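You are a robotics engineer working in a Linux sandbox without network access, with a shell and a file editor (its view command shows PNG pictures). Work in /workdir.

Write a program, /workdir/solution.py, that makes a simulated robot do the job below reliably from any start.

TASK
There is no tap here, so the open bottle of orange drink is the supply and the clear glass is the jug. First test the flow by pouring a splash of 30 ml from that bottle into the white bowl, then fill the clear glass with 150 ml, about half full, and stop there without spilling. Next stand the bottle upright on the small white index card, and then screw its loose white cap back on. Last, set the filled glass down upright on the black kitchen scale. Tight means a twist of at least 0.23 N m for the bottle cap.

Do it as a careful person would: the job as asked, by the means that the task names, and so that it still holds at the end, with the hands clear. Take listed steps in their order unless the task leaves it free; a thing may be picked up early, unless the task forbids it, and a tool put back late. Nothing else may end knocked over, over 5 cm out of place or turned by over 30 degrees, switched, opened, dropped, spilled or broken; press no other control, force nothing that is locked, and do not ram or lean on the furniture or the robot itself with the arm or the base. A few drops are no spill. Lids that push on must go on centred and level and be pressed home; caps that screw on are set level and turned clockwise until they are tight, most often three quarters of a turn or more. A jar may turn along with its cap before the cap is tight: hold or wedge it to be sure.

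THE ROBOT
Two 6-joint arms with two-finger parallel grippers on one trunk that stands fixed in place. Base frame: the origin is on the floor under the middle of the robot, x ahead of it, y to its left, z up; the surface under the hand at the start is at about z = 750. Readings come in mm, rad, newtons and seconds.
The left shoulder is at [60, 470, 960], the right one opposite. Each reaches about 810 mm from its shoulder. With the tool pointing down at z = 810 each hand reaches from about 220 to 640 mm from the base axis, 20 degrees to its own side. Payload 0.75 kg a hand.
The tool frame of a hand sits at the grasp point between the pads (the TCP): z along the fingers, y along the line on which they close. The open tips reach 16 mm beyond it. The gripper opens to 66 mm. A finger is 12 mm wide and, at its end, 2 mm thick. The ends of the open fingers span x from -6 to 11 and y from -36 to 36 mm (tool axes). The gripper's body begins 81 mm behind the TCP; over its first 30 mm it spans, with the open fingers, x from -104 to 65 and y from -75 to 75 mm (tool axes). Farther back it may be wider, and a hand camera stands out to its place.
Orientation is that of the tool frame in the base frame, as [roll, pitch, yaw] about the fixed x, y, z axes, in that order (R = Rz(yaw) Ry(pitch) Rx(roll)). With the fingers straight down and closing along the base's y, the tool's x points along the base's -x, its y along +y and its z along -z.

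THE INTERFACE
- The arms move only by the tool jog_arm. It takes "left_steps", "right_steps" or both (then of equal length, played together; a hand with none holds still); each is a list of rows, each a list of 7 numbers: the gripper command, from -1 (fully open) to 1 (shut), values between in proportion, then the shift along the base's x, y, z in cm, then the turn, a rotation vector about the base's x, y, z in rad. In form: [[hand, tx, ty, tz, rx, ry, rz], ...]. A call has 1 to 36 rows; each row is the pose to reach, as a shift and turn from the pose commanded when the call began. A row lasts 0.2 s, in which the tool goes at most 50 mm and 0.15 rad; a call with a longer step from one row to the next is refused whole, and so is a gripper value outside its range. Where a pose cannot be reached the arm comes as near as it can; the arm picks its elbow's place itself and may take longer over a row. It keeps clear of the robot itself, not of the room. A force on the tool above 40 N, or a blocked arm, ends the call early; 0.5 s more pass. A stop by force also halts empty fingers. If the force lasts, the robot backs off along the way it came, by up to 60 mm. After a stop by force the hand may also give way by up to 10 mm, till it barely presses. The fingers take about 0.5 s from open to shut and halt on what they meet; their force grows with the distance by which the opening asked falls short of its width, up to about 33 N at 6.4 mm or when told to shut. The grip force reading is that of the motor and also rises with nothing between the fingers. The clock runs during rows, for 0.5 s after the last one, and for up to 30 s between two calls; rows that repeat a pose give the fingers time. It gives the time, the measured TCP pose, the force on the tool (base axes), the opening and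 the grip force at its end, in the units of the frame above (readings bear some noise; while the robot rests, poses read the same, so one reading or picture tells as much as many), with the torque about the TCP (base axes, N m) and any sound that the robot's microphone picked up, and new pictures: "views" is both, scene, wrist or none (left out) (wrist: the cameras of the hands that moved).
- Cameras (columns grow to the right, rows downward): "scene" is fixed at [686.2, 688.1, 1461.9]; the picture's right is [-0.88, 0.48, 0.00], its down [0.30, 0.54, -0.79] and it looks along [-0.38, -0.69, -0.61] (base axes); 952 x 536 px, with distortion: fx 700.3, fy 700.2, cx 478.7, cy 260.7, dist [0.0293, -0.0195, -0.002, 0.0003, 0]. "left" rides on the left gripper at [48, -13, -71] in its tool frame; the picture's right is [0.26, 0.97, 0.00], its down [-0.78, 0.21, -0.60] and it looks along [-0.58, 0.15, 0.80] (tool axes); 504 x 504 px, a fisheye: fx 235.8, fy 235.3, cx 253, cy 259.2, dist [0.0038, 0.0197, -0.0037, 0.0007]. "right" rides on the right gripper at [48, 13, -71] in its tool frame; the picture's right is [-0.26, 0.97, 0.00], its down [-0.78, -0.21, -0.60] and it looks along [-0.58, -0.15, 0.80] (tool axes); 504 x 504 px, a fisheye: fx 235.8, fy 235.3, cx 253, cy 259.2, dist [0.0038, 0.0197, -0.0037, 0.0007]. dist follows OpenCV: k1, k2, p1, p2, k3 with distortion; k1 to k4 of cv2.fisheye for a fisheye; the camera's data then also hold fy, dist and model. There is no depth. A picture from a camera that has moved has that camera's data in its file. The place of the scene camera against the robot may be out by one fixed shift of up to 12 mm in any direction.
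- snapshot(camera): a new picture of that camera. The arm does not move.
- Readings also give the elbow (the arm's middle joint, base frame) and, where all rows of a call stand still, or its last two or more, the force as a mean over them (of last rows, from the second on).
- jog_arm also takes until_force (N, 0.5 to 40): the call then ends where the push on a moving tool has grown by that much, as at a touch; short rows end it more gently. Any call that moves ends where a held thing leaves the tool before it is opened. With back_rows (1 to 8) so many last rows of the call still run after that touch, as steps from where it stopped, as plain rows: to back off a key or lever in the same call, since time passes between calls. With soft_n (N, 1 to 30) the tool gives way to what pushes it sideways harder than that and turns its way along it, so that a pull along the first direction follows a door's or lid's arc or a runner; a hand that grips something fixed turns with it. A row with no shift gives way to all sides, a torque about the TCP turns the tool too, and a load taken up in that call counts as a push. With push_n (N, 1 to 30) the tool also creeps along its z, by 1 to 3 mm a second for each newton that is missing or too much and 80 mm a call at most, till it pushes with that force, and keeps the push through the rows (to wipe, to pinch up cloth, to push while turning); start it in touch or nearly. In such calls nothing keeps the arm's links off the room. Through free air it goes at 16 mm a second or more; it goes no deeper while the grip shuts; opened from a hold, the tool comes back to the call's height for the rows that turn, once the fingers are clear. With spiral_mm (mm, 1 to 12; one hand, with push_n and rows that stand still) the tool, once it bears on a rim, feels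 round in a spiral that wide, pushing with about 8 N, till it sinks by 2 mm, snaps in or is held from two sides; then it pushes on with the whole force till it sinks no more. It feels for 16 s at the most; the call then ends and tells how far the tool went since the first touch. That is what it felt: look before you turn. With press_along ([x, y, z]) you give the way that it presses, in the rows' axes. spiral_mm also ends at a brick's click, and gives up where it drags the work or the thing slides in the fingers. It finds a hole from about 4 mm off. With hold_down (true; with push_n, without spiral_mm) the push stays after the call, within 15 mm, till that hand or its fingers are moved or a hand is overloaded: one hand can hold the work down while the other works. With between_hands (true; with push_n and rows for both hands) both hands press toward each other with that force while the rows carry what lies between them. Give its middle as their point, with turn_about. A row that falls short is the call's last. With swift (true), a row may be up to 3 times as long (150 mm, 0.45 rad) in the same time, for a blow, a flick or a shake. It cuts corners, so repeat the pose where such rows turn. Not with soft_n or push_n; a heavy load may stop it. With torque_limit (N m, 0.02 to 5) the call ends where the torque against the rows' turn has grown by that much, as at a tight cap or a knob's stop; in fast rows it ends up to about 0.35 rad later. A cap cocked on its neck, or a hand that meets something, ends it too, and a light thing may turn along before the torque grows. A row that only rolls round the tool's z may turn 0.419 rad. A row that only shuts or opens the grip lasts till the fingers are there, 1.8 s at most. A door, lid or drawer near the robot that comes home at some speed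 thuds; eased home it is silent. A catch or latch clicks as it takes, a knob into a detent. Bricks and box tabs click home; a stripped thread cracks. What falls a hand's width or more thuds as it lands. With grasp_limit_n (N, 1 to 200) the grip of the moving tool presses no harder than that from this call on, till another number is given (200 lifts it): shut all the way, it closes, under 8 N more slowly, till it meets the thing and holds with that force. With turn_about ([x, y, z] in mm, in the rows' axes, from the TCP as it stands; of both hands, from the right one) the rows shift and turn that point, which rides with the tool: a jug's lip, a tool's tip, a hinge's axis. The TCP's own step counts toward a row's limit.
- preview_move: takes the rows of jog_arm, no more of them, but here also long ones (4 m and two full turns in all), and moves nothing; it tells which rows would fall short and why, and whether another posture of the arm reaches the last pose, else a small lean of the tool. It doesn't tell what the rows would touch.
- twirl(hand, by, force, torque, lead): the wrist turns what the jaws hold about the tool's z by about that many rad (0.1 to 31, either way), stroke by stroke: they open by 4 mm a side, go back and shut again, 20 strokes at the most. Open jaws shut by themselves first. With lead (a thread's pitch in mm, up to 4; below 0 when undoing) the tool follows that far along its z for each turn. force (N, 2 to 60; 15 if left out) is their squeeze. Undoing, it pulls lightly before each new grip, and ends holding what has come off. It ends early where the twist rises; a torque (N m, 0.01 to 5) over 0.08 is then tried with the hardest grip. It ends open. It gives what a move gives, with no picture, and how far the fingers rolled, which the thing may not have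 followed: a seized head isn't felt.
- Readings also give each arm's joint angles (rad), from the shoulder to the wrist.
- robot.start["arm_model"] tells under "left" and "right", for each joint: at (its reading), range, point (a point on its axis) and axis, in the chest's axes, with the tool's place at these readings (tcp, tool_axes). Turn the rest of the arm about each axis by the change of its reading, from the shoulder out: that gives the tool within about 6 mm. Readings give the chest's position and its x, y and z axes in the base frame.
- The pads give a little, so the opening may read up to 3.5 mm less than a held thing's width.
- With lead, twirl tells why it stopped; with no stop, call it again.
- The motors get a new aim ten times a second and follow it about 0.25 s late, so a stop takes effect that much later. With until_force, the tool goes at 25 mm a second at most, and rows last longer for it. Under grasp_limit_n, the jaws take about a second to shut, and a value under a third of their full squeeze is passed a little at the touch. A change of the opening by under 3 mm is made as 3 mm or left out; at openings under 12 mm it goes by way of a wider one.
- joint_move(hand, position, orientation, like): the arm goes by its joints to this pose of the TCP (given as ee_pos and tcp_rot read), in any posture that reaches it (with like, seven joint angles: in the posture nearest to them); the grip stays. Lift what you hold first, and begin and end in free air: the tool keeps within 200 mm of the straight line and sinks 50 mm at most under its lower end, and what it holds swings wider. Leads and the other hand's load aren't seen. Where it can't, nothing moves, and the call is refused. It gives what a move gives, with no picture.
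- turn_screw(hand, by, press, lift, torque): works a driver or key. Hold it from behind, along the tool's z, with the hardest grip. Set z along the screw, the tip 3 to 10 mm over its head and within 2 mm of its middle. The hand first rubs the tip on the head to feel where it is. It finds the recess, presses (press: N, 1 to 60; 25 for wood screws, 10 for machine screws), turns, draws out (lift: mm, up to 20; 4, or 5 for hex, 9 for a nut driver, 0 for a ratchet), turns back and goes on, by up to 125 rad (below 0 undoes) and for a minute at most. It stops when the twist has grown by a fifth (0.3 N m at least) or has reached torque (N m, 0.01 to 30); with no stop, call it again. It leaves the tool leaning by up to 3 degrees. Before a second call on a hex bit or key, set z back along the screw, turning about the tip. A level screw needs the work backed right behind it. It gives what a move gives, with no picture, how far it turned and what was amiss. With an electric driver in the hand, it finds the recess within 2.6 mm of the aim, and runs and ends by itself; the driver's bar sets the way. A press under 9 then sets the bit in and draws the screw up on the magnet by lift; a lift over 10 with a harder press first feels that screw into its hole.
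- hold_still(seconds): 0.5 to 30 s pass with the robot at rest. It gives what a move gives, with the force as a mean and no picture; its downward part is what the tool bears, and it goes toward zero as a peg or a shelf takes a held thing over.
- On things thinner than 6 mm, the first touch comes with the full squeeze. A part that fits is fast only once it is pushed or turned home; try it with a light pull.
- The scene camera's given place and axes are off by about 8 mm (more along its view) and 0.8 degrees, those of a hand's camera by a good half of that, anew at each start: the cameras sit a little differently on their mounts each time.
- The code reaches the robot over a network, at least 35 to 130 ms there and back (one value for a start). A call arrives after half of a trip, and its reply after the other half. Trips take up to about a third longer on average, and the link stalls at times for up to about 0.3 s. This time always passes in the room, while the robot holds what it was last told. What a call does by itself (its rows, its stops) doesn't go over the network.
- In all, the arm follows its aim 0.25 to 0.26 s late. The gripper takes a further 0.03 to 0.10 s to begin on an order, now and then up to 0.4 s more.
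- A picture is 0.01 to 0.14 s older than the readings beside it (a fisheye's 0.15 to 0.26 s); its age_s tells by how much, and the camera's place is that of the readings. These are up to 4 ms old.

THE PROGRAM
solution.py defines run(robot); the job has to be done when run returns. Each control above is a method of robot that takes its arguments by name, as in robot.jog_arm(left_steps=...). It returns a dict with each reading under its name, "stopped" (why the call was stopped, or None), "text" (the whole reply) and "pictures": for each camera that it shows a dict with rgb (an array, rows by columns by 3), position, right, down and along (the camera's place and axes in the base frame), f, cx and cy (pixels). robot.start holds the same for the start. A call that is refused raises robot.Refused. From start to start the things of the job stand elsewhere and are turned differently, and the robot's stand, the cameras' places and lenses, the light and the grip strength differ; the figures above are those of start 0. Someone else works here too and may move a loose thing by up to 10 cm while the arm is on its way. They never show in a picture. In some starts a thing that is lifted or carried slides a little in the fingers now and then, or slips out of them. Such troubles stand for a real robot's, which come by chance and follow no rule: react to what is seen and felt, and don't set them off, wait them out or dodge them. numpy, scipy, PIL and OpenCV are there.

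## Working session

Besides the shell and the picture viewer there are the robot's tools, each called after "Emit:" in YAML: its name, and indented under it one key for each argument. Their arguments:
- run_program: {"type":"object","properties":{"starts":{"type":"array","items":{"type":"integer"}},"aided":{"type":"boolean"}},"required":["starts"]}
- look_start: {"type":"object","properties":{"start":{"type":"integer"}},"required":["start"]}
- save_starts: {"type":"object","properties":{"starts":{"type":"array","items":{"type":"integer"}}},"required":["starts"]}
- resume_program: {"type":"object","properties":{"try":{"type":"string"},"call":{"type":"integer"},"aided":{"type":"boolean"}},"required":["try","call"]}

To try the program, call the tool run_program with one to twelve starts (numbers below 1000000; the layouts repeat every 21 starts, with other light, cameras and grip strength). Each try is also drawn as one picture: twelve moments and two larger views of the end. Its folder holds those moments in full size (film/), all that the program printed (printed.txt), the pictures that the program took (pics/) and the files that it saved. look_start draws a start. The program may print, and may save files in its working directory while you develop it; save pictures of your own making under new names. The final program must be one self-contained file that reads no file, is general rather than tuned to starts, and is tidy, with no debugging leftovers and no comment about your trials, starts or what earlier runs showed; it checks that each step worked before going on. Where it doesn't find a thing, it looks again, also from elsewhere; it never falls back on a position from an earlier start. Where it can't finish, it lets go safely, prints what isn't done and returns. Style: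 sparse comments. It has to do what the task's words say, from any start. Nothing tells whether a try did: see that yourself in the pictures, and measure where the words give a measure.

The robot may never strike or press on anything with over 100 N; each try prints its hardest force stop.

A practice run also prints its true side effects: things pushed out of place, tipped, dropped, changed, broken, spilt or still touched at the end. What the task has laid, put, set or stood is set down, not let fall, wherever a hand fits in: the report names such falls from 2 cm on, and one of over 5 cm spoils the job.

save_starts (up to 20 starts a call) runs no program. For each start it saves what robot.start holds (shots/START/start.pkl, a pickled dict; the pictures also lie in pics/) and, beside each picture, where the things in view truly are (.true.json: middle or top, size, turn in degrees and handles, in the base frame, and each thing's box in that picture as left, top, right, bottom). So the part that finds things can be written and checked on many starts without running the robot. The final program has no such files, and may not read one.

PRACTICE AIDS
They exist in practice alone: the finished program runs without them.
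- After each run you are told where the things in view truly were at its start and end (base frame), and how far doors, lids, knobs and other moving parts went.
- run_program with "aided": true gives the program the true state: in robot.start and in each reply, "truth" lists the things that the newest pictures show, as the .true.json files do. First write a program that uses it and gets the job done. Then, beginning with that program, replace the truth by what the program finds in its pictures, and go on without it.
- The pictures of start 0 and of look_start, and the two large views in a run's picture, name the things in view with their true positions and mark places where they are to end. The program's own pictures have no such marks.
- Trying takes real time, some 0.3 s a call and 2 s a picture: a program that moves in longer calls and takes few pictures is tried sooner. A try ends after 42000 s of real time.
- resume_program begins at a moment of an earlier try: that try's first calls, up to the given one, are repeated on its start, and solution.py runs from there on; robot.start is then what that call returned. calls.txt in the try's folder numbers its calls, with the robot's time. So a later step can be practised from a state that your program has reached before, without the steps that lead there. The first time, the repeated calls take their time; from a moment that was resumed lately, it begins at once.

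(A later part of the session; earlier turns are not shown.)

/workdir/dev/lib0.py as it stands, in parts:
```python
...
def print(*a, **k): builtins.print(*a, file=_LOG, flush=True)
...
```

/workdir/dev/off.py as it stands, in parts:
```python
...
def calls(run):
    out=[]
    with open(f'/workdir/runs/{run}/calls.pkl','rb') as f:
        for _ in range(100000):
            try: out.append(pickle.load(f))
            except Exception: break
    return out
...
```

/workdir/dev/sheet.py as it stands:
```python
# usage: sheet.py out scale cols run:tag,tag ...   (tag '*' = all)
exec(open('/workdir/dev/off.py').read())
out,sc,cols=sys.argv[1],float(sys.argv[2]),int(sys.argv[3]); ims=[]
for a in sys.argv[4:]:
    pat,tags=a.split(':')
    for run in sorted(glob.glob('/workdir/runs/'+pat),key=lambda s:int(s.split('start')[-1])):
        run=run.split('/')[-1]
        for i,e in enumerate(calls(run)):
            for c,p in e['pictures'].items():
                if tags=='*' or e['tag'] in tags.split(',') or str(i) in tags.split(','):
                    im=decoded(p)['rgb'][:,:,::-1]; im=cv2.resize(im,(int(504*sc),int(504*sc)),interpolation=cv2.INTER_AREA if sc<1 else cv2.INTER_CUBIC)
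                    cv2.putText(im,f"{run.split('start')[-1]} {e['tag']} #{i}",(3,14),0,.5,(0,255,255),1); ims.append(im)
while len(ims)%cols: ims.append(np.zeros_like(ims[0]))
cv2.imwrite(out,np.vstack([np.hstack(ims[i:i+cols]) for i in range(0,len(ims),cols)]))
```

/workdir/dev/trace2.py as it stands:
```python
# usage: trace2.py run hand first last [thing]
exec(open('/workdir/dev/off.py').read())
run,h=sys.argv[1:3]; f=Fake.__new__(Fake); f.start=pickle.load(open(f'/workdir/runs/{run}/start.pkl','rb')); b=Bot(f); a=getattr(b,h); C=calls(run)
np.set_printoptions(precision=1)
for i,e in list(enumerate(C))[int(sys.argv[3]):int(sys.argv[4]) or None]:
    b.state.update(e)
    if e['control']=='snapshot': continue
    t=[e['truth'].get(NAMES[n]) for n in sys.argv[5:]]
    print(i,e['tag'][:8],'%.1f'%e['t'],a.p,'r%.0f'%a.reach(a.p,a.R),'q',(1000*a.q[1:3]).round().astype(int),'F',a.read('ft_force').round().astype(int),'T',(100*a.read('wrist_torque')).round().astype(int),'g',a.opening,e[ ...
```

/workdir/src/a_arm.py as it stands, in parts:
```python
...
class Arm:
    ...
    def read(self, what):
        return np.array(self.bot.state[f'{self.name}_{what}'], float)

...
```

Emit:
run_program:
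  starts: [46,54,41,32,43,45,49,36]
  aided: true

```text
start 46: the program ran to its end; ended at 181 s after 96 calls; force stops 0; side effects: none; picture: runs/020_start46/film.png
truly, at the start (base frame, mm): sports drink bottle middle [561.0, -68.0, 852.0], turned 3.0 degrees; cereal bowl middle [474.0, 212.0, 784.0], turned -2.0 degrees; tumbler middle [552.0, 79.0, 796.0], turned -87.0 degrees; index card middle [545.0, -216.0, 751.0], turned 93.0 degrees; kitchen scale middle [365.0, 20.0, 759.0], turned -90.0 degrees; kitchen scale tare button middle [279.0, -35.0, 769.0], slid to -0.0 (shut 0.0, open 2.0); shaker lid middle [677.0, 235.0, 831.0], turned -52.0 degrees; pepper dial middle [676.0, 236.0, 830.0], turned to 90.0 degrees (shut 0.0, open 90.0); bottle cap middle [430.0, -140.0, 757.0], turned -90.0 degrees; paracord middle [630.0, 153.0, 753.0]
truly, at the end (base frame, mm): sports drink bottle middle [368.0, 34.0, 870.0], turned 10.0 degrees; cereal bowl middle [474.0, 212.0, 784.0], turned -2.0 degrees; tumbler middle [552.0, 79.0, 796.0], turned -87.0 degrees; index card middle [545.0, -216.0, 751.0], turned 93.0 degrees; kitchen scale middle [365.0, 20.0, 759.0], turned -90.0 degrees; bottle cap middle [430.0, -140.0, 757.0], turned -90.0 degrees; kitchen scale tare button middle [279.0, -35.0, 769.0], slid to -0.0 (shut 0.0, open 2.0); paracord middle [653.0, -315.0, 753.0]; paracord offcut middle [571.0, -456.0, 752.0]; beaded sleeve middle [725.0, -251.0, 758.0], turned 130.0 degrees
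truly, parts that move: kitchen scale tare button slides from 0 (shut) to 2 (open) mm: -0 at the start, -0 to -0 on the way, -0 at the end; pepper dial turns from 0 (shut) to 90 (open) degrees: 90 at the start, 90 to 90 on the way, 90 at the end; salt dial turns from 0 (shut) to 90 (open) degrees: 0 at the start, 0 to 0 on the way, 0 at the end; left sunglasses arm turns from 0 (shut) to 82 (open) degrees: -0 at the start, -0 to -0 on the way, -0 at the end; right sunglasses arm turns from 0 (shut) to 90 (open) degrees: 0 at the start, 0 to 0 on the way, 0 at the end
ended by exception

start 54: the program ran to its end; ended at 432 s after 253 calls; force stops 1, the hardest at 40 N; side effects: orange drink/cap is still touched; picture: runs/020_start54/film.png
truly, at the start (base frame, mm): sports drink bottle middle [481.0, -28.0, 852.0], turned -91.0 degrees; cereal bowl middle [338.0, 252.0, 784.0], turned 100.0 degrees; tumbler middle [490.0, 94.0, 796.0], turned 102.0 degrees; index card middle [476.0, -255.0, 751.0], turned -44.0 degrees; kitchen scale middle [337.0, 27.0, 759.0], turned 0.0 degrees; kitchen scale tare button middle [392.0, -59.0, 769.0], slid to -0.0 (shut 0.0, open 2.0); bottle cap middle [380.0, -140.0, 757.0], turned -90.0 degrees; shaker lid middle [627.0, 235.0, 831.0], turned -52.0 degrees; pepper dial middle [626.0, 236.0, 830.0], turned to 90.0 degrees (shut 0.0, open 90.0); paracord middle [580.0, 153.0, 753.0]; shaker lid middle [656.0, 198.0, 831.0], turned -70.0 degrees; salt dial middle [657.0, 198.0, 830.0], turned to 0.0 degrees (shut 0.0, open 90.0); pepper shaker middle [627.0, 235.0, 791.0], turned -52.0 degrees; salt shaker middle [656.0, 198.0, 791.0], turned -70.0 degrees
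truly, at the end (base frame, mm): sports drink bottle middle [452.0, -254.0, 855.0], turned -139.0 degrees; cereal bowl middle [338.0, 252.0, 784.0], turned 100.0 degrees; tumbler middle [490.0, 94.0, 796.0], turned 102.0 degrees; index card middle [476.0, -256.0, 751.0], turned -45.0 degrees; kitchen scale middle [337.0, 27.0, 759.0], turned 0.0 degrees; bottle cap middle [454.0, -256.0, 953.0], turned -82.0 degrees; kitchen scale tare button middle [392.0, -59.0, 769.0], slid to -0.0 (shut 0.0, open 2.0); paracord middle [603.0, -315.0, 753.0]; beaded sleeve middle [675.0, -251.0, 758.0], turned 130.0 degrees; paracord offcut middle [521.0, -456.0, 752.0]; lighter middle [679.0, -247.0, 758.0], turned 130.0 degrees; spark wheel middle [705.0, -222.0, 758.0], turned to 0.0 degrees (shut 0.0, open 360.0); right sunglasses arm middle [711.0, -94.0, 773.0], turned to 0.0 degrees (shut 0.0, open 90.0); candle lid middle [750.0, -400.0, 791.0], turned -90.0 degrees; bottle cap middle [833.0, -167.0, 950.0], turned -110.0 degrees; candle tin middle [750.0, -400.0, 771.0], turned -90.0 degrees
truly, parts that move: kitchen scale tare button slides from 0 (shut) to 2 (open) mm: -0 at the start, -0 to -0 on the way, -0 at the end; pepper dial turns from 0 (shut) to 90 (open) degrees: 90 at the start, 90 to 90 on the way, 90 at the end; salt dial turns from 0 (shut) to 90 (open) degrees: 0 at the start, 0 to 0 on the way, 0 at the end; left sunglasses arm turns from 0 (shut) to 82 (open) degrees: -0 at the start, -0 to -0 on the way, -0 at the end; right sunglasses arm turns from 0 (shut) to 90 (open) degrees: 0 at the start, 0 to 0 on the way, 0 at the end; black plunger slides from 0 (shut) to 4 (open) mm: -0 at the start, -0 to -0 on the way, -0 at the end; spark wheel turns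 from 0 (shut) to 360 (open) degrees: 0 at the start, 0 to 0 on the way, 0 at the end
ended by exception

start 41: the program ran to its end; ended at 486 s after 274 calls; force stops 0; side effects: none; picture: runs/020_start41/film.png
truly, at the start (base frame, mm): sports drink bottle middle [496.0, -29.0, 852.0], turned -4.0 degrees; cereal bowl middle [384.0, 258.0, 784.0], turned -143.0 degrees; tumbler middle [515.0, 80.0, 796.0], turned 1.0 degrees; index card middle [473.0, -246.0, 751.0], turned 152.0 degrees; kitchen scale middle [315.0, 20.0, 759.0], turned -90.0 degrees; kitchen scale tare button middle [229.0, -35.0, 769.0], slid to -0.0 (shut 0.0, open 2.0); cord lock middle [585.0, -669.0, 756.0], turned -75.0 degrees; shaker lid middle [627.0, 235.0, 831.0], turned -52.0 degrees; pepper dial middle [626.0, 236.0, 830.0], turned to 90.0 degrees (shut 0.0, open 90.0); paracord middle [580.0, 153.0, 753.0]; shaker lid middle [656.0, 198.0, 831.0], turned -70.0 degrees; salt dial middle [657.0, 198.0, 830.0], turned to 0.0 degrees (shut 0.0, open 90.0); pepper shaker middle [627.0, 235.0, 791.0], turned -52.0 degrees; bottle cap middle [380.0, -140.0, 757.0], turned -90.0 degrees; paracord offcut middle [521.0, -456.0, 752.0]; salt shaker middle [656.0, 198.0, 791.0], turned -70.0 degrees
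truly, at the end (base frame, mm): sports drink bottle middle [458.0, -226.0, 854.0], turned -13.0 degrees; cereal bowl middle [384.0, 258.0, 784.0], turned -143.0 degrees; tumbler middle [515.0, 80.0, 796.0], turned 1.0 degrees; index card middle [473.0, -246.0, 751.0], turned 152.0 degrees; kitchen scale middle [315.0, 20.0, 759.0], turned -90.0 degrees; paracord middle [580.0, 153.0, 753.0]; shaker lid middle [627.0, 235.0, 831.0], turned -52.0 degrees; pepper dial middle [626.0, 236.0, 830.0], turned to 90.0 degrees (shut 0.0, open 90.0); shaker lid middle [656.0, 198.0, 831.0], turned -70.0 degrees; salt dial middle [657.0, 198.0, 830.0], turned to 0.0 degrees (shut 0.0, open 90.0); pepper shaker middle [627.0, 235.0, 791.0], turned -52.0 degrees; salt shaker middle [656.0, 198.0, 791.0], turned -70.0 degrees; left sunglasses arm middle [696.0, 26.0, 773.0], turned to -0.0 degrees (shut 0.0, open 82.0); bottle cap middle [458.0, -226.0, 952.0], turned -7.0 degrees; right sunglasses arm middle [711.0, -94.0, 773.0], turned to 0.0 degrees (shut 0.0, open 90.0); sunglasses middle [770.0, -24.0, 771.0], turned -82.0 degrees
truly, parts that move: kitchen scale tare button slides from 0 (shut) to 2 (open) mm: -0 at the start, -0 to -0 on the way, -0 at the end; pepper dial turns from 0 (shut) to 90 (open) degrees: 90 at the start, 90 to 90 on the way, 90 at the end; salt dial turns from 0 (shut) to 90 (open) degrees: 0 at the start, 0 to 0 on the way, 0 at the end; left sunglasses arm turns from 0 (shut) to 82 (open) degrees: -0 at the start, -0 to -0 on the way, -0 at the end; right sunglasses arm turns from 0 (shut) to 90 (open) degrees: 0 at the start, 0 to 0 on the way, 0 at the end
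ended by exception

start 32: the program ran to its end; ended at 129 s after 79 calls; force stops 0; side effects: orange drink tipped; orange drink is still touched; picture: runs/020_start32/film.png
truly, at the start (base frame, mm): sports drink bottle middle [554.0, -6.0, 852.0], turned -169.0 degrees; cereal bowl middle [488.0, 333.0, 784.0], turned -19.0 degrees; tumbler middle [540.0, 90.0, 796.0], turned -90.0 degrees; index card middle [553.0, -183.0, 751.0], turned -96.0 degrees; kitchen scale middle [386.0, 69.0, 759.0], turned 171.0 degrees; bottle cap middle [430.0, -90.0, 757.0], turned -90.0 degrees; kitchen scale tare button middle [344.0, 162.0, 769.0], slid to -0.0 (shut 0.0, open 2.0)
truly, at the end (base frame, mm): sports drink bottle middle [542.0, 265.0, 954.0], turned -180.0 degrees; cereal bowl middle [488.0, 333.0, 784.0], turned -19.0 degrees; tumbler middle [540.0, 90.0, 796.0], turned -90.0 degrees; index card middle [553.0, -183.0, 751.0], turned -96.0 degrees; kitchen scale middle [386.0, 69.0, 759.0], turned 171.0 degrees; bottle cap middle [430.0, -90.0, 757.0], turned -90.0 degrees; shaker lid middle [677.0, 285.0, 831.0], turned -52.0 degrees; pepper dial middle [676.0, 286.0, 830.0], turned to 90.0 degrees (shut 0.0, open 90.0); shaker lid middle [706.0, 248.0, 831.0], turned -70.0 degrees; salt dial middle [707.0, 248.0, 830.0], turned to 0.0 degrees (shut 0.0, open 90.0); right sunglasses arm middle [761.0, -44.0, 773.0], turned to 0.0 degrees (shut 0.0, open 90.0); left sunglasses arm middle [746.0, 76.0, 773.0], turned to -0.0 degrees (shut 0.0, open 82.0); paracord middle [630.0, 203.0, 753.0]; pepper shaker middle [677.0, 285.0, 791.0], turned -52.0 degrees; salt shaker middle [706.0, 248.0, 791.0], turned -70.0 degrees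; kitchen scale tare button middle [344.0, 162.0, 769.0], slid to -0.0 (shut 0.0, open 2.0)
truly, parts that move: kitchen scale tare button slides from 0 (shut) to 2 (open) mm: -0 at the start, -0 to -0 on the way, -0 at the end; pepper dial turns from 0 (shut) to 90 (open) degrees: 90 at the start, 90 to 90 on the way, 90 at the end; salt dial turns from 0 (shut) to 90 (open) degrees: 0 at the start, 0 to 0 on the way, 0 at the end; left sunglasses arm turns from 0 (shut) to 82 (open) degrees: -0 at the start, -0 to -0 on the way, -0 at the end; right sunglasses arm turns from 0 (shut) to 90 (open) degrees: 0 at the start, 0 to 0 on the way, 0 at the end; spark wheel turns from 0 (shut) to 360 (open) degrees: 0 at the start, 0 to 0 on the way, 0 at the end
ended by exception

start 43: the program ran to its end; ended at 455 s after 276 calls; force stops 2, the hardest at 40 N; side effects: orange drink is still touched; orange drink/cap is still touched; picture: runs/020_start43/film.png
truly, at the start (base frame, mm): sports drink bottle middle [504.0, -92.0, 852.0], turned 81.0 degrees; cereal bowl middle [391.0, 302.0, 784.0], turned -125.0 degrees; tumbler middle [512.0, 10.0, 796.0], turned -7.0 degrees; index card middle [480.0, -200.0, 751.0], turned -90.0 degrees; kitchen scale middle [332.0, 57.0, 759.0], turned -7.0 degrees; bottle cap middle [380.0, -140.0, 757.0], turned -90.0 degrees; kitchen scale tare button middle [377.0, -35.0, 769.0], slid to -0.0 (shut 0.0, open 2.0); shaker lid middle [627.0, 235.0, 831.0], turned -52.0 degrees; pepper dial middle [626.0, 236.0, 830.0], turned to 90.0 degrees (shut 0.0, open 90.0); paracord middle [580.0, 153.0, 753.0]; shaker lid middle [656.0, 198.0, 831.0], turned -70.0 degrees; salt dial middle [657.0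, 198.0, 830.0], turned to 0.0 degrees (shut 0.0, open 90.0); pepper shaker middle [627.0, 235.0, 791.0], turned -52.0 degrees; salt shaker middle [656.0, 198.0, 791.0], turned -70.0 degrees
truly, at the end (base frame, mm): sports drink bottle middle [469.0, -196.0, 854.0], turned 82.0 degrees; cereal bowl middle [391.0, 302.0, 784.0], turned -125.0 degrees; tumbler middle [512.0, 10.0, 796.0], turned -7.0 degrees; index card middle [480.0, -199.0, 751.0], turned -90.0 degrees; kitchen scale middle [332.0, 57.0, 759.0], turned -7.0 degrees; bottle cap middle [468.0, -195.0, 954.0], turned 44.0 degrees; paracord middle [603.0, -315.0, 753.0]; beaded sleeve middle [675.0, -251.0, 758.0], turned 130.0 degrees; lighter middle [679.0, -247.0, 758.0], turned 130.0 degrees; spark wheel middle [705.0, -222.0, 758.0], turned to 0.0 degrees (shut 0.0, open 360.0); right sunglasses arm middle [711.0, -94.0, 773.0], turned to 0.0 degrees (shut 0.0, open 90.0); paracord offcut middle [521.0, -456.0, 752.0]; left sunglasses arm middle [696.0, 26.0, 773.0], turned to -0.0 degrees (shut 0.0, open 82.0); bottle cap middle [833.0, -167.0, 950.0], turned -110.0 degrees; candle lid middle [750.0, -400.0, 791.0], turned -90.0 degrees; sports drink bottle middle [833.0, -167.0, 852.0], turned -110.0 degrees
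truly, parts that move: kitchen scale tare button slides from 0 (shut) to 2 (open) mm: -0 at the start, -0 to -0 on the way, -0 at the end; pepper dial turns from 0 (shut) to 90 (open) degrees: 90 at the start, 90 to 90 on the way, 90 at the end; salt dial turns from 0 (shut) to 90 (open) degrees: 0 at the start, 0 to 0 on the way, 0 at the end; left sunglasses arm turns from 0 (shut) to 82 (open) degrees: -0 at the start, -0 to -0 on the way, -0 at the end; right sunglasses arm turns from 0 (shut) to 90 (open) degrees: 0 at the start, 0 to 0 on the way, 0 at the end; gas lever slides from 0 (shut) to 3 (open) mm: -0 at the start, -0 to -0 on the way, -0 at the end; spark wheel turns from 0 (shut) to 360 (open) degrees: 0 at the start, 0 to 0 on the way, 0 at the end
ended by exception

start 45: the program ran to its end; ended at 160 s after 93 calls; force stops 0; side effects: none; picture: runs/020_start45/film.png
truly, at the start (base frame, mm): sports drink bottle middle [539.0, 12.0, 852.0], turned -9.0 degrees; cereal bowl middle [369.0, 358.0, 784.0], turned 36.0 degrees; tumbler middle [536.0, 209.0, 796.0], turned -169.0 degrees; index card middle [527.0, -141.0, 751.0], turned 92.0 degrees; kitchen scale middle [365.0, 120.0, 759.0], turned -90.0 degrees; kitchen scale tare button middle [279.0, 65.0, 769.0], slid to -0.0 (shut 0.0, open 2.0); bottle cap middle [430.0, -40.0, 757.0], turned -90.0 degrees; black plunger middle [624.0, -572.0, 756.0], slid to -0.0 (shut 0.0, open 4.0); cord lock middle [635.0, -569.0, 756.0], turned -75.0 degrees
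truly, at the end (base frame, mm): sports drink bottle middle [283.0, 481.0, 852.0], turned 37.0 degrees; cereal bowl middle [369.0, 358.0, 784.0], turned 36.0 degrees; tumbler middle [536.0, 209.0, 796.0], turned -169.0 degrees; index card middle [527.0, -141.0, 751.0], turned 92.0 degrees; kitchen scale middle [365.0, 120.0, 759.0], turned -90.0 degrees; kitchen scale tare button middle [279.0, 65.0, 769.0], slid to -0.0 (shut 0.0, open 2.0); paracord offcut middle [571.0, -356.0, 752.0]; bottle cap middle [430.0, -40.0, 757.0], turned -90.0 degrees; black plunger middle [624.0, -572.0, 756.0], slid to -0.0 (shut 0.0, open 4.0); cord lock middle [635.0, -569.0, 756.0], turned -75.0 degrees; paracord middle [630.0, 253.0, 753.0]
truly, parts that move: kitchen scale tare button slides from 0 (shut) to 2 (open) mm: -0 at the start, -0 to -0 on the way, -0 at the end; black plunger slides from 0 (shut) to 4 (open) mm: -0 at the start, -0 to -0 on the way, -0 at the end; pepper dial turns from 0 (shut) to 90 (open) degrees: 90 at the start, 90 to 90 on the way, 90 at the end; salt dial turns from 0 (shut) to 90 (open) degrees: 0 at the start, 0 to 0 on the way, 0 at the end; right sunglasses arm turns from 0 (shut) to 90 (open) degrees: 0 at the start, 0 to 0 on the way, 0 at the end; left sunglasses arm turns from 0 (shut) to 82 (open) degrees: -0 at the start, -0 to -0 on the way, -0 at the end
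ended by exception

start 49: the program ran to its end; ended at 276 s after 171 calls; force stops 0; side effects: none; picture: runs/020_start49/film.png
truly, at the start (base frame, mm): sports drink bottle middle [543.0, 34.0, 852.0], turned 25.0 degrees; cereal bowl middle [447.0, 344.0, 784.0], turned -22.0 degrees; tumbler middle [543.0, 183.0, 796.0], turned 89.0 degrees; index card middle [532.0, -135.0, 751.0], turned 3.0 degrees; kitchen scale middle [345.0, 102.0, 759.0], turned 84.0 degrees; kitchen scale tare button middle [436.0, 147.0, 769.0], slid to -0.0 (shut 0.0, open 2.0); bottle cap middle [430.0, -40.0, 757.0], turned -90.0 degrees
truly, at the end (base frame, mm): sports drink bottle middle [529.0, -141.0, 854.0], turned 19.0 degrees; cereal bowl middle [447.0, 344.0, 784.0], turned -22.0 degrees; tumbler middle [543.0, 183.0, 796.0], turned 89.0 degrees; index card middle [532.0, -135.0, 751.0], turned 3.0 degrees; kitchen scale middle [345.0, 102.0, 759.0], turned 84.0 degrees; bottle cap middle [430.0, -40.0, 757.0], turned -90.0 degrees; kitchen scale tare button middle [436.0, 147.0, 769.0], slid to -0.0 (shut 0.0, open 2.0); paracord middle [653.0, -215.0, 753.0]; shaker lid middle [677.0, 335.0, 831.0], turned -52.0 degrees; beaded sleeve middle [725.0, -151.0, 758.0], turned 130.0 degrees; paracord offcut middle [571.0, -356.0, 752.0]; pepper dial middle [676.0, 336.0, 830.0], turned to 90.0 degrees (shut 0.0, open 90.0); lighter middle [729.0, -147.0, 758.0], turned 130.0 degrees; spark wheel middle [755.0, -122.0, 758.0], turned to 0.0 degrees (shut 0.0, open 360.0); right sunglasses arm middle [761.0, 6.0, 773.0], turned to 0.0 degrees (shut 0.0, open 90.0); shaker lid middle [706.0, 298.0, 831.0], turned -70.0 degrees
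truly, parts that move: kitchen scale tare button slides from 0 (shut) to 2 (open) mm: -0 at the start, -0 to -0 on the way, -0 at the end; pepper dial turns from 0 (shut) to 90 (open) degrees: 90 at the start, 90 to 90 on the way, 90 at the end; salt dial turns from 0 (shut) to 90 (open) degrees: 0 at the start, 0 to 0 on the way, 0 at the end; left sunglasses arm turns from 0 (shut) to 82 (open) degrees: -0 at the start, -0 to -0 on the way, -0 at the end; right sunglasses arm turns from 0 (shut) to 90 (open) degrees: 0 at the start, 0 to 0 on the way, 0 at the end; spark wheel turns from 0 (shut) to 360 (open) degrees: 0 at the start, 0 to 0 on the way, 0 at the end
ended by exception

start 36: the program ran to its end; ended at 102 s after 69 calls; force stops 0; side effects: orange drink tipped; orange drink is still touched; picture: runs/020_start36/film.png
truly, at the start (base frame, mm): sports drink bottle middle [510.0, 10.0, 852.0], turned -90.0 degrees; cereal bowl middle [416.0, 350.0, 784.0], turned 176.0 degrees; tumbler middle [506.0, 189.0, 796.0], turned 76.0 degrees; index card middle [480.0, -100.0, 751.0], turned -90.0 degrees; kitchen scale middle [315.0, 120.0, 759.0], turned -90.0 degrees; bottle cap middle [380.0, -40.0, 757.0], turned -90.0 degrees; kitchen scale tare button middle [229.0, 65.0, 769.0], slid to -0.0 (shut 0.0, open 2.0); shaker lid middle [627.0, 335.0, 831.0], turned -52.0 degrees; pepper dial middle [626.0, 336.0, 830.0], turned to 90.0 degrees (shut 0.0, open 90.0); paracord middle [580.0, 253.0, 753.0]; shaker lid middle [656.0, 298.0, 831.0], turned -70.0 degrees; salt dial middle [657.0, 298.0, 830.0], turned to 0.0 degrees (shut 0.0, open 90.0); pepper shaker middle [627.0, 335.0, 791.0], turned -52.0 degrees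; salt shaker middle [656.0, 298.0, 791.0], turned -70.0 degrees
truly, at the end (base frame, mm): sports drink bottle middle [479.0, 370.0, 954.0], turned -78.0 degrees; cereal bowl middle [416.0, 350.0, 784.0], turned 176.0 degrees; tumbler middle [506.0, 189.0, 796.0], turned 76.0 degrees; index card middle [480.0, -100.0, 751.0], turned -90.0 degrees; kitchen scale middle [315.0, 120.0, 759.0], turned -90.0 degrees; bottle cap middle [380.0, -40.0, 757.0], turned -90.0 degrees; shaker lid middle [627.0, 335.0, 831.0], turned -52.0 degrees; pepper dial middle [626.0, 336.0, 830.0], turned to 90.0 degrees (shut 0.0, open 90.0); shaker lid middle [656.0, 298.0, 831.0], turned -70.0 degrees; salt dial middle [657.0, 298.0, 830.0], turned to 0.0 degrees (shut 0.0, open 90.0); pepper shaker middle [627.0, 335.0, 791.0], turned -52.0 degrees; paracord middle [580.0, 253.0, 753.0]; kitchen scale tare button middle [229.0, 65.0, 769.0], slid to -0.0 (shut 0.0, open 2.0); salt shaker middle [656.0, 298.0, 791.0], turned -70.0 degrees; left sunglasses arm middle [696.0, 126.0, 773.0], turned to -0.0 degrees (shut 0.0, open 82.0); right sunglasses arm middle [711.0, 6.0, 773.0], turned to 0.0 degrees (shut 0.0, open 90.0)
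truly, parts that move: kitchen scale tare button slides from 0 (shut) to 2 (open) mm: -0 at the start, -0 to -0 on the way, -0 at the end; pepper dial turns from 0 (shut) to 90 (open) degrees: 90 at the start, 90 to 90 on the way, 90 at the end; salt dial turns from 0 (shut) to 90 (open) degrees: 0 at the start, 0 to 0 on the way, 0 at the end; black plunger slides from 0 (shut) to 4 (open) mm: -0 at the start, -0 to -0 on the way, -0 at the end; left sunglasses arm turns from 0 (shut) to 82 (open) degrees: -0 at the start, -0 to -0 on the way, -0 at the end; right sunglasses arm turns from 0 (shut) to 90 (open) degrees: 0 at the start, 0 to 0 on the way, 0 at the end; gas lever slides from 0 (shut) to 3 (open) mm: -0 at the start, -0 to -0 on the way, -0 at the end; spark wheel turns from 0 (shut) to 360 (open) degrees: 0 at the start, 0 to 0 on the way, 0 at the end
ended by exception
```

```bash
cd /workdir; for s in 46 32 45 36; do echo "=== $s"; grep -E "ARRIVE|AIM|MOUTH|STOP|Trouble|Lost|Slid|find (pour|watch)|held pour|watching|back " runs/020_start$s/log.txt | cut -c1-175 | tail -n 17; done
```

```text
=== 46
STOP 74.3 weigh stopped in row 6 (left hand): the held thing left the tool; the commanded pose is now the measured one
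Traceback (most recent call last):
<run_path>.Trouble: the bottle could not be approached
=== 32
  held pour bottle 0.73 at [-3.9  0.2 11.9] axis [57.1 -0.4 -5. ]
  find pour bowl 0.73 [489.7 340.1 820.6] up [-0.4  0.2] d 24.38
ARRIVE bowl True
  held pour bottle 0.5 at [ 0.4 -0.1  8.3] axis [ 54.    0.9 -19. ]
  find pour bowl 0.65 [490.6 339.3 817.3] up [0.3 0.1] d 1.26
AIM True
  MOUTH bowl tilt 65 read 66.38 centre-vessel [  0. 100. 133.] foot_top [833.0, 1002.0] axis [  5.1 -91.5  40.1]
  held pour bottle 0.75 at [-3.   0.8 12.3] axis [ 51.3   3.5 -25.3]
  find pour glass 1.0 [537.5 101.6 841.5] up [-1.4  2. ] d 8.45
ARRIVE glass True
  find watch glass 0.66 [674.1 200.  846.8] up [-1.6 -1.4] d 176.67
  find watch glass 0.78 [777.6 279.6 845.3] up [ 2.  -4.5] d 130.6
    TAG[0] = 'watch'; j.watch_glass(sp); show(Rr, 'watching', 'glass'); shot(j.bot, 'right', 'W0'); TAG[0] = 'pour'
    raise Trouble('the glass cannot be watched')
<run_path>.Trouble: the glass cannot be watched
=== 45
STOP 80.3 pour stopped in row 17 (left hand): the held thing left the tool; the commanded pose is now the measured one
Traceback (most recent call last):
<run_path>.Trouble: the bottle could not be approached
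=== 36
  held pour bottle 0.72 at [-5.7  0.5  9.4] axis [57.1  1.  -5.1]
  find pour bowl 0.63 [420.1 349.1 821.2] up [-0.3  0.4] d 15.02
ARRIVE bowl True
  held pour bottle 0.66 at [-5.7  0.3 10.1] axis [ 56.3   0.2 -10.5]
  find pour bowl 0.57 [416.5 351.1 819.8] up [-0.8  0.4] d 4.18
  held pour bottle 0.7 at [-6.2  0.  10.8] axis [ 55.6   0.3 -14. ]
  find pour bowl 0.57 [417.  351.1 819.2] up [-0.9  0.7] d 0.55
AIM True
  MOUTH bowl tilt 66 read 67.01 centre-vessel [-49.  87. 132.] foot_top [839.0, 994.0] axis [ 40.8 -81.7  40.7]
  held pour bottle 0.7 at [-5.7  0.4 10.7] axis [ 54.4   2.1 -18. ]
  find pour glass 0.95 [500.8 194.3 847.5] up [-2.6  1.9] d 9.28
ARRIVE glass True
  find watch glass 0.66 [625.  252.3 847.9] up [ 0.1 -1.9] d 135.13
    TAG[0] = 'watch'; j.watch_glass(sp); show(Rr, 'watching', 'glass'); shot(j.bot, 'right', 'W0'); TAG[0] = 'pour'
    raise Trouble('the glass cannot be watched')
<run_path>.Trouble: the glass cannot be watched
```

```bash
cd /workdir; python3 dev/sheet.py tmp/a.png 0.6 5 '020_start36:pour' '020_start32:pour' '020_start41:pour'
```

```text
(no output)
```

View /workdir/tmp/a.png

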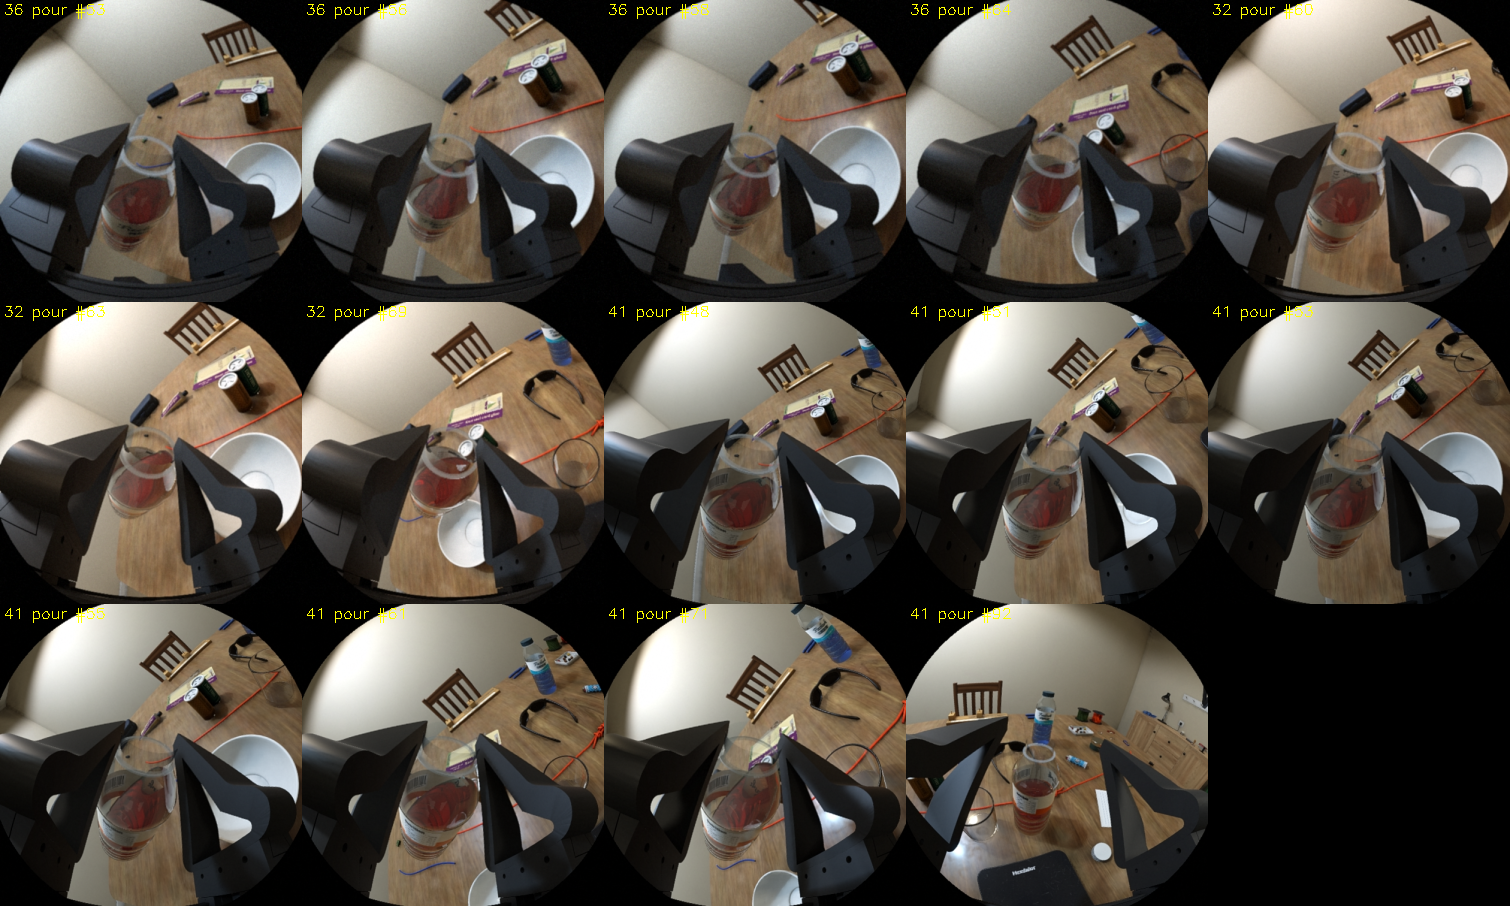

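```bash
cd /workdir; for s in 46 45 32 36 41 54 43 49; do echo "=== $s"; grep -E "held (take_bottle|hoist_bottle|weigh|pour|put_back)|^STOP|^set_opening\[0\]" runs/020_start$s/log.txt | cut -c1-105 | head -n 15 | sed 's/  held //; s/ bottle / /' ; done
```

```text
=== 46
set_opening[0]  28.8 l [541.6 -83.5 947.2] F [1, -2, 5] Tz 0.0 g 36.0 bottle[562,-68,852]y3t0
take_bottle 0.74 at [-1.9  0.3  9.1] axis [57.3  0.7 -2. ]
take_bottle 0.76 at [-2.3  0.4  9.6] axis [57.2  2.2 -2.1]
hoist_bottle 0.7 at [-2.9  0.3  9.9] axis [57.2  2.2 -3.1]
weigh 0.73 at [-5.3  0.8  8.7] axis [57.   5.  -3.4]
set_opening[0]  72.3 l [351.2  22.1 966.7] F [1, -6, -2] Tz 0.09 g 35.8 bottle[371,37,870]y6t0
STOP 74.3 weigh stopped in row 6 (left hand): the held thing left the tool; the commanded pose is now the
=== 45
set_opening[0]  25.2 l [538.5  25.5 938.1] F [-9, 12, 4] Tz -0.05 g 35.7 bottle[539,12,852]y-8t0
take_bottle 0.78 at [-3.3 -0.1  9.1] axis [57.1  1.8 -3.7]
take_bottle 0.74 at [-4.3  0.2  9.1] axis [57.1  3.4 -4. ]
hoist_bottle 0.73 at [-3.7  0.4  8.3] axis [57.1  2.3 -3.6]
weigh 0.68 at [-4.1  0.1  7.9] axis [57.3  0.2 -1.7]
set_opening[0]  61.8 l [356.  123.3 957. ] F [2, 2, 8] Tz -0.02 g 35.3 bottle[356,108,870]y-13t0
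weigh 0.76 at [-3.3 -0.3  7.8] axis [57.2  0.9 -2.8]
STOP 80.3 pour stopped in row 17 (left hand): the held thing left the tool; the commanded pose is now the
=== 32
set_opening[0]  43.7 l [552.7   3.5 940.4] F [-8, 11, 4] Tz -0.04 g 36.1 bottle[554,-7,852]y-168t0
take_bottle 0.76 at [-2.1  0.4  9.4] axis [57.2  1.  -3.2]
take_bottle 0.76 at [-2.5  0.2  9.8] axis [57.2  0.9 -3.2]
hoist_bottle 0.76 at [-2.9  0.7 10.2] axis [57.1 -0.  -4.6]
weigh 0.77 at [-7.1 -4.4  5.8] axis [57.  -0.7 -5.5]
set_opening[0]  83.8 l [375.   81.5 959.1] F [0, 0, 6] Tz -0.03 g 37.4 bottle[375,71,870]y-178t0
weigh 0.76 at [-3.3  0.5 11. ] axis [57.1  0.7 -5. ]
pour 0.73 at [-3.9  0.2 11.9] axis [57.1 -0.4 -5. ]
pour 0.5 at [ 0.4 -0.1  8.3] axis [ 54.    0.9 -19. ]
pour 0.75 at [-3.   0.8 12.3] axis [ 51.3   3.5 -25.3]
=== 36
set_opening[0]  29.4 l [509.7  16.6 940.9] F [-6, 11, 4] Tz -0.01 g 36.0 bottle[510,8,852]y-90t1
take_bottle 0.77 at [-2.9  0.6 10.3] axis [57.1  0.6 -4. ]
take_bottle 0.76 at [-3.8  0.7  8.8] axis [57.1  3.  -4. ]
hoist_bottle 0.79 at [-4.1  0.1  9.3] axis [57.1  2.7 -3.7]
weigh 0.64 at [-6.3  2.1 10.3] axis [57.2  2.3 -1.7]
set_opening[0]  63.3 l [302.6 122.  964.1] F [0, 1, -6] Tz 0.06 g 34.6 bottle[302,113,870]y-100t0
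weigh 0.78 at [-5.1  0.4  8.4] axis [57.2  3.5 -1.7]
pour 0.72 at [-5.7  0.5  9.4] axis [57.1  1.  -5.1]
pour 0.66 at [-5.7  0.3 10.1] axis [ 56.3   0.2 -10.5]
pour 0.7 at [-6.2  0.  10.8] axis [ 55.6   0.3 -14. ]
pour 0.7 at [-5.7  0.4 10.7] axis [ 54.4   2.1 -18. ]
=== 41
set_opening[0]  27.1 l [502.6  -4.8 935.8] F [-6, 10, 6] Tz -0.2 g 35.2 bottle[496,-29,852]y-4t0
take_bottle 0.76 at [-2.7  0.3  7.3] axis [57.1  0.2 -4.4]
take_bottle 0.73 at [-3.4  0.4  7.7] axis [57.1  0.7 -4.9]
hoist_bottle 0.71 at [-3.3  0.2  7.4] axis [57.1  1.2 -5.1]
weigh 0.73 at [-2.9  2.   6.6] axis [57.2  0.5 -3.9]
set_opening[0]  59.7 l [302.8  21.2 954.5] F [3, -1, 7] Tz 0.06 g 35.2 bottle[295,-4,870]y-18t0
weigh 0.7 at [-3.3 -0.1 12. ] axis [57.2  0.6 -3.5]
pour 0.75 at [-7.8  0.4 13.3] axis [57.2  2.8 -2.9]
pour 0.58 at [-7.5 -0.2 12.5] axis [57.2  1.5 -3.5]
pour 0.58 at [-7.2  0.2 12.8] axis [57.2  1.8 -3.2]
pour 0.59 at [-7.5  0.2 12.8] axis [57.2  1.8 -3.4]
pour 0.52 at [ 0.3 -1.   5.5] axis [56.8 -0.7 -7.3]
pour 0.4 at [-0.7 -1.1  5.7] axis [56.8 -0.6 -7.5]
put_back 0.72 at [-6.9  0.1 11.2] axis [57.2  0.2 -3.6]
set_opening[0]  189.9 r [507.  -33.5 946.7] F [0, 0, 5] Tz 0.02 g 36.4 bottle[505,-26,852]y-9t1
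=== 54
set_opening[0]  26.8 l [469.6 -34.8 943.5] F [-4, 11, 5] Tz 0.06 g 36.3 bottle[481,-29,852]y-91t0
take_bottle 0.77 at [-2.   0.3  8.1] axis [57.2 -0.8 -3.6]
take_bottle 0.73 at [-3.8  0.3  8.6] axis [57.2 -0.3 -3.6]
hoist_bottle 0.76 at [-3.6  0.4  8.3] axis [57.2  2.3 -2.9]
weigh 0.77 at [-5.   5.3 13.4] axis [57.1  4.3 -1.3]
set_opening[0]  63.5 l [324.6  23.8 960.8] F [-1, 4, 6] Tz 0.14 g 35.9 bottle[338,27,870]y-104t0
weigh 0.73 at [-3.8 -0.1  9.3] axis [57.3  1.5 -1.1]
pour 0.73 at [-3.6  0.2  9.3] axis [57.3  1.7 -0.6]
pour 0.61 at [-3.2 -0.   8.9] axis [57.3  1.3 -1. ]
pour 0.54 at [-2.8  0.1  8.5] axis [57.3  1.2 -1.3]
pour 0.62 at [ 5.9 -1.2  1.1] axis [57.  -1.2 -5.9]
pour 0.6 at [ 4.9 -1.3  1.6] axis [56.9 -1.4 -6.3]
pour 0.55 at [ 5.7 -1.1  0.8] axis [56.9 -1.5 -6.7]
put_back 0.69 at [-3.5  0.2  8.8] axis [57.3  0.6 -1.4]
set_opening[0]  192.7 r [497.8 -50.  937.6] F [-5, -7, 5] Tz -0.08 g 35.1 bottle[487,-24,852]y-90t0
=== 43
set_opening[0]  26.7 l [503.9 -86.3 939.9] F [-10, 14, 4] Tz 0.05 g 36.2 bottle[504,-93,852]y81t0
take_bottle 0.78 at [-2.2  0.1  7.1] axis [57.2 -0.7 -3.9]
take_bottle 0.71 at [-3.2 -0.1  4.6] axis [57.2 -1.4 -2.4]
hoist_bottle 0.79 at [-4.5  0.8  6.9] axis [57.2 -0.  -3.9]
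weigh 0.74 at [-4.2  0.   4.2] axis [57.2 -0.3 -3.5]
set_opening[0]  68.7 l [318.7  62.2 958.8] F [4, -6, 1] Tz 0.05 g 34.9 bottle[322,53,870]y75t0
weigh 0.71 at [-3.  -0.3  9.4] axis [57.2 -0.1 -3.4]
pour 0.7 at [-2.9 -0.   9.5] axis [57.2  1.6 -3.6]
pour 0.72 at [-3.2  0.5  9.2] axis [57.   2.2 -5. ]
pour 0.57 at [ 3.  -0.8  3.3] axis [56.6 -0.8 -8.9]
pour 0.52 at [ 2.7 -0.9  3.3] axis [56.6 -1.9 -8.9]
put_back 0.78 at [-3.  -0.1  9.2] axis [57.   0.6 -6.2]
set_opening[0]  191.1 r [505.5 -98.8 937.6] F [-2, -3, 0] Tz -0.02 g 36.0 bottle[511,-94,852]y81t0
take_bottle 0.66 at [-1.4  0.1  7.7] axis [57.2 -1.6 -3.5]
take_bottle 0.68 at [-4.  -0.5  9. ] axis [57.   0.3 -6. ]
=== 49
set_opening[0]  34.1 l [537.4  34.  941.1] F [-7, 8, 3] Tz 0.07 g 36.3 bottle[543,34,852]y26t0
take_bottle 0.74 at [-2.4  0.5  9.3] axis [57.2 -0.1 -3.5]
take_bottle 0.7 at [-3.8  0.1  8.6] axis [57.2 -1.  -3.3]
hoist_bottle 0.77 at [-3.9  0.2  8.9] axis [57.2 -0.9 -3.5]
weigh 0.68 at [-4.1 -0.4 10. ] axis [57.2 -2.1 -1.4]
set_opening[0]  66.7 l [339.2 104.6 959.3] F [-2, 4, 6] Tz 0.03 g 35.1 bottle[345,103,870]y18t0
weigh 0.71 at [-3.3  0.4  7.9] axis [57.3  1.3 -1.5]
pour 0.72 at [-7.1  0.8  9.2] axis [57.2 -0.9 -3.6]
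pour 0.59 at [-6.5  0.   8.9] axis [56.6  0.9 -8.7]
pour 0.69 at [-6.8  0.7  9.6] axis [ 55.3   2.6 -14.9]
pour 0.62 at [-6.6  0.4  9.7] axis [ 54.2   4.9 -18. ]
pour 0.67 at [-8.   0.3 11. ] axis [ 53.9   6.4 -18.4]
put_back 0.87 at [-11.1   0.5  11.6] axis [ 51.4  -2.2 -25.2]
set_opening[0]  194.8 r [514.8  61.6 954.9] F [-1, -2, -2] Tz -0.19 g 34.6 bottle[532,43,852]y30t0
take_bottle 0.77 at [-4.4 -0.4  9.7] axis [57.1  0.4 -4.6]
```

```bash
cd /workdir; python3 - <<'E'
exec(open('/workdir/dev/off.py').read())
for r in ('020_start45','020_start46'):
    C=calls(r); print([ (i,e['tag'],round(e['t'])) for i,e in enumerate(C) if e['stopped']])
E
python3 dev/trace2.py 020_start45 left 40 54 bottle | cut -c1-200;  python3 dev/trace2.py 020_start46 left 30 48 bottle| cut -c1-200; grep -E "find" runs/020_start46/log.txt | tail -n 16 | cut -c1-120
```

```text
[(48, 'pour', 80)]
[(46, 'weigh', 74)]
40 weigh 60.2 [355.8 122.8 955.7] r296 q [ 323 2320] F [ 2 -1  7] T [ 18  34 -23] g 45.8 0.0  [356, 108, 870] y-14 t0
41 weigh 61.8 [356.  123.3 957. ] r296 q [ 323 2320] F [2 2 8] T [ 10  34 -24] g 35.3 23.3  [356, 108, 870] y-13 t0
42 weigh 64.2 [355.2 122.1 998.6] r299 q [ 188 2307] F [  0   2 -17] T [-11 -36   7] g 35.0 22.7  [356, 108, 911] y-13 t0
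43 weigh 66.1 [ 355.   122.7 1058.9] r313 q [  21 2253] F [  1  -2 -17] T [-10 -32  19] g 35.0 22.8  [357, 111, 972] y-12 t1
45 weigh 68.1 [ 355.   122.3 1060.2] r314 q [  19 2251] F [  0  -2 -16] T [ -7 -32  17] g 35.0 23.2  [357, 110, 973] y-12 t1
46 weigh 72.3 [ 355.1  121.9 1062.2] r314 q [  17 2248] F [  2  -4 -14] T [ -7 -26  11] g 35.0 22.7  [358, 109, 975] y-12 t1
47 pour 76.0 [ 305.8  420.7 1059.3] r182 q [-518 2728] F [  6 -12  -7] T [ -7  11 -47] g 34.6 22.2  [315, 414, 972] y37 t0
48 pour 80.3 [ 301.9  426.9 1008.5] r178 q [-342 2744] F [-1  4  2] T [-10  15 -15] g 0.0 17.8 stopped in row 17 (left hand): the held thing left the tool; [283, 481, 852] y37 t0
49 pour 82.1 [ 302.   426.8 1008.2] r178 q [-340 2744] F [-2  4  3] T [-10  19 -15] g 66.1 0.1  [283, 481, 852] y37 t0
50 pour 83.5 [ 302.   426.9 1061.1] r205 q [-513 2648] F [  3  -1 -10] T [-13   5 -40] g 66.1 0.1  [283, 481, 852] y37 t0
51 take_bot 84.3 [ 301.7  427.4 1061.6] r205 q [-515 2648] F [-3  3  0] T [ 0  4 -4] g 66.1 0.1  [283, 481, 852] y37 t0
52 take_bot 87.9 [ 434.5   62.6 1082.2] r424 q [ 267 1787] F [-8 13 -1] T [  4 -23  28] g 66.1 0.1  [283, 481, 852] y37 t0
53 take_bot 89.6 [ 440.2   50.1 1018.7] r422 q [ 412 1798] F [0 1 5] T [ 13  17 -38] g 66.1 0.1  [283, 481, 852] y37 t0
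30 weigh 58.2 [353.8  24.4 976.2] r373 q [ 415 2014] F [ 0 -2  3] T [16 44 -8] g 35.8 27.2  [372, 38, 880] y6 t1
31 weigh 59.2 [353.6  24.3 971.6] r372 q [ 426 2016] F [ 1 -4  3] T [18 48 -5] g 35.8 26.1  [372, 38, 876] y6 t1
32 weigh 60.2 [353.7  24.4 967.8] r372 q [ 436 2018] F [ 1 -4  2] T [18 42 -8] g 35.8 26.9  [372, 38, 872] y6 t1
33 weigh 61.2 [353.9  25.2 966.2] r372 q [ 440 2018] F [0 5 4] T [ 16  17 -30] g 35.8 27.3  [372, 39, 871] y6 t1
34 weigh 62.2 [352.3  23.  966.3] r372 q [ 447 2018] F [-2  1  7] T [37 44 -2] g 35.8 27.2  [372, 38, 870] y6 t1
35 weigh 63.1 [352.9  24.  965.2] r372 q [ 454 2018] F [-4  9 10] T [30 39 -6] g 35.8 26.8  [372, 38, 870] y6 t1
36 weigh 64.1 [352.7  23.7 965.4] r372 q [ 454 2018] F [ 2 -2  0] T [10 24  5] g 35.8 27.0  [372, 38, 870] y6 t1
37 weigh 65.7 [351.9  23.3 966.4] r372 q [ 454 2018] F [1 4 0] T [ 11  25 -30] g 45.8 0.0  [370, 37, 870] y6 t0
38 weigh 67.3 [352.1  22.8 967.1] r372 q [ 454 2016] F [0 4 0] T [ 17  17 -24] g 45.8 0.2  [370, 37, 870] y6 t0
42 weigh 68.7 [350.7  21.7 960.6] r372 q [ 473 2016] F [-3  7  6] T [19 41 -9] g 45.8 0.0  [370, 37, 870] y6 t0
43 weigh 69.7 [350.6  21.6 965.1] r372 q [ 464 2016] F [ 1 -7 -9] T [-16 -33  17] g 45.8 0.1  [370, 37, 870] y6 t0
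44 weigh 70.7 [351.5  22.5 964. ] r373 q [ 464 2014] F [  0  -4 -11] T [-11 -33   9] g 45.8 0.1  [370, 37, 870] y6 t0
45 weigh 72.3 [351.2  22.1 966.7] r373 q [ 457 2014] F [ 1 -6 -2] T [-10 -39   8] g 35.8 27.4  [371, 37, 870] y6 t0
46 weigh 74.3 [ 351.6   22.1 1003.1] r374 q [ 370 2007] F [ 0  0 -1] T [ -5 -16   1] g 0.0 20.7 stopped in row 6 (left hand): the held thing left the tool;  [367, 35, 870] y6 t0
47 weigh 76.1 [ 351.7   22.3 1003.5] r374 q [ 370 2007] F [ 0 -1 -1] T [-10 -16   0] g 65.5 0.0  [367, 35, 870] y6 t0
  find take_bottle bottle 0.78 [546.6 -92.6 942.7] up [-4.1 -3.8] d 11.69
  find take_bottle bottle 0.78 [547.5 -89.9 945.3] up [-3.7 -4. ] d 2.78
  find take_bottle bottle 0.73 [549.8 -87.6 943.8] up [-4. -2.] d 3.33
  find take_bottle bottle 0.48 [ 719.2 -226.3  933.5] up [2.7 0.4] d 218.89
  find survey bottle 0.75 [357.2  40.6 944.6] up [-3.5 -1.1] d 82.81
  find take_bottle bottle 0.48 [355.5  11.4 963.5] up [-3.4 -1.7] d 29.27
  find survey bottle 0.63 [366.3  30.3 944.8] up [-0.9 -0.4] d 79.75
  find survey bottle 0.75 [359.2  40.9 944.8] up [-3.1 -0.8] d 80.93
  find take_bottle bottle 0.58 [364.9   1.2 942.3] up [-6.5  0.4] d 40.08
  find take_bottle bottle 0.55 [365.1   3.5 955.4] up [-4.5 -0. ] d 2.28
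  find take_bottle bottle 0.46 [366.3  20.8 946.6] up [-1.1  3. ] d 17.4
  find survey bottle 0.75 [358.5  39.9 946.3] up [-3.5 -1.1] d 81.98
  find take_bottle bottle 0.48 [356.8  12.  962.8] up [-2.5 -0.5] d 27.92
  find survey bottle 0.66 [369.2  29.1 944.1] up [ 0.7 -0.6] d 80.91
  find survey bottle 0.75 [356.2  41.2 944.9] up [-4.3 -0.9] d 83.41
  find take_bottle bottle 0.53 [485.9 -79.6 935.4] up [ 1.1 -2.6] d 177.23
```

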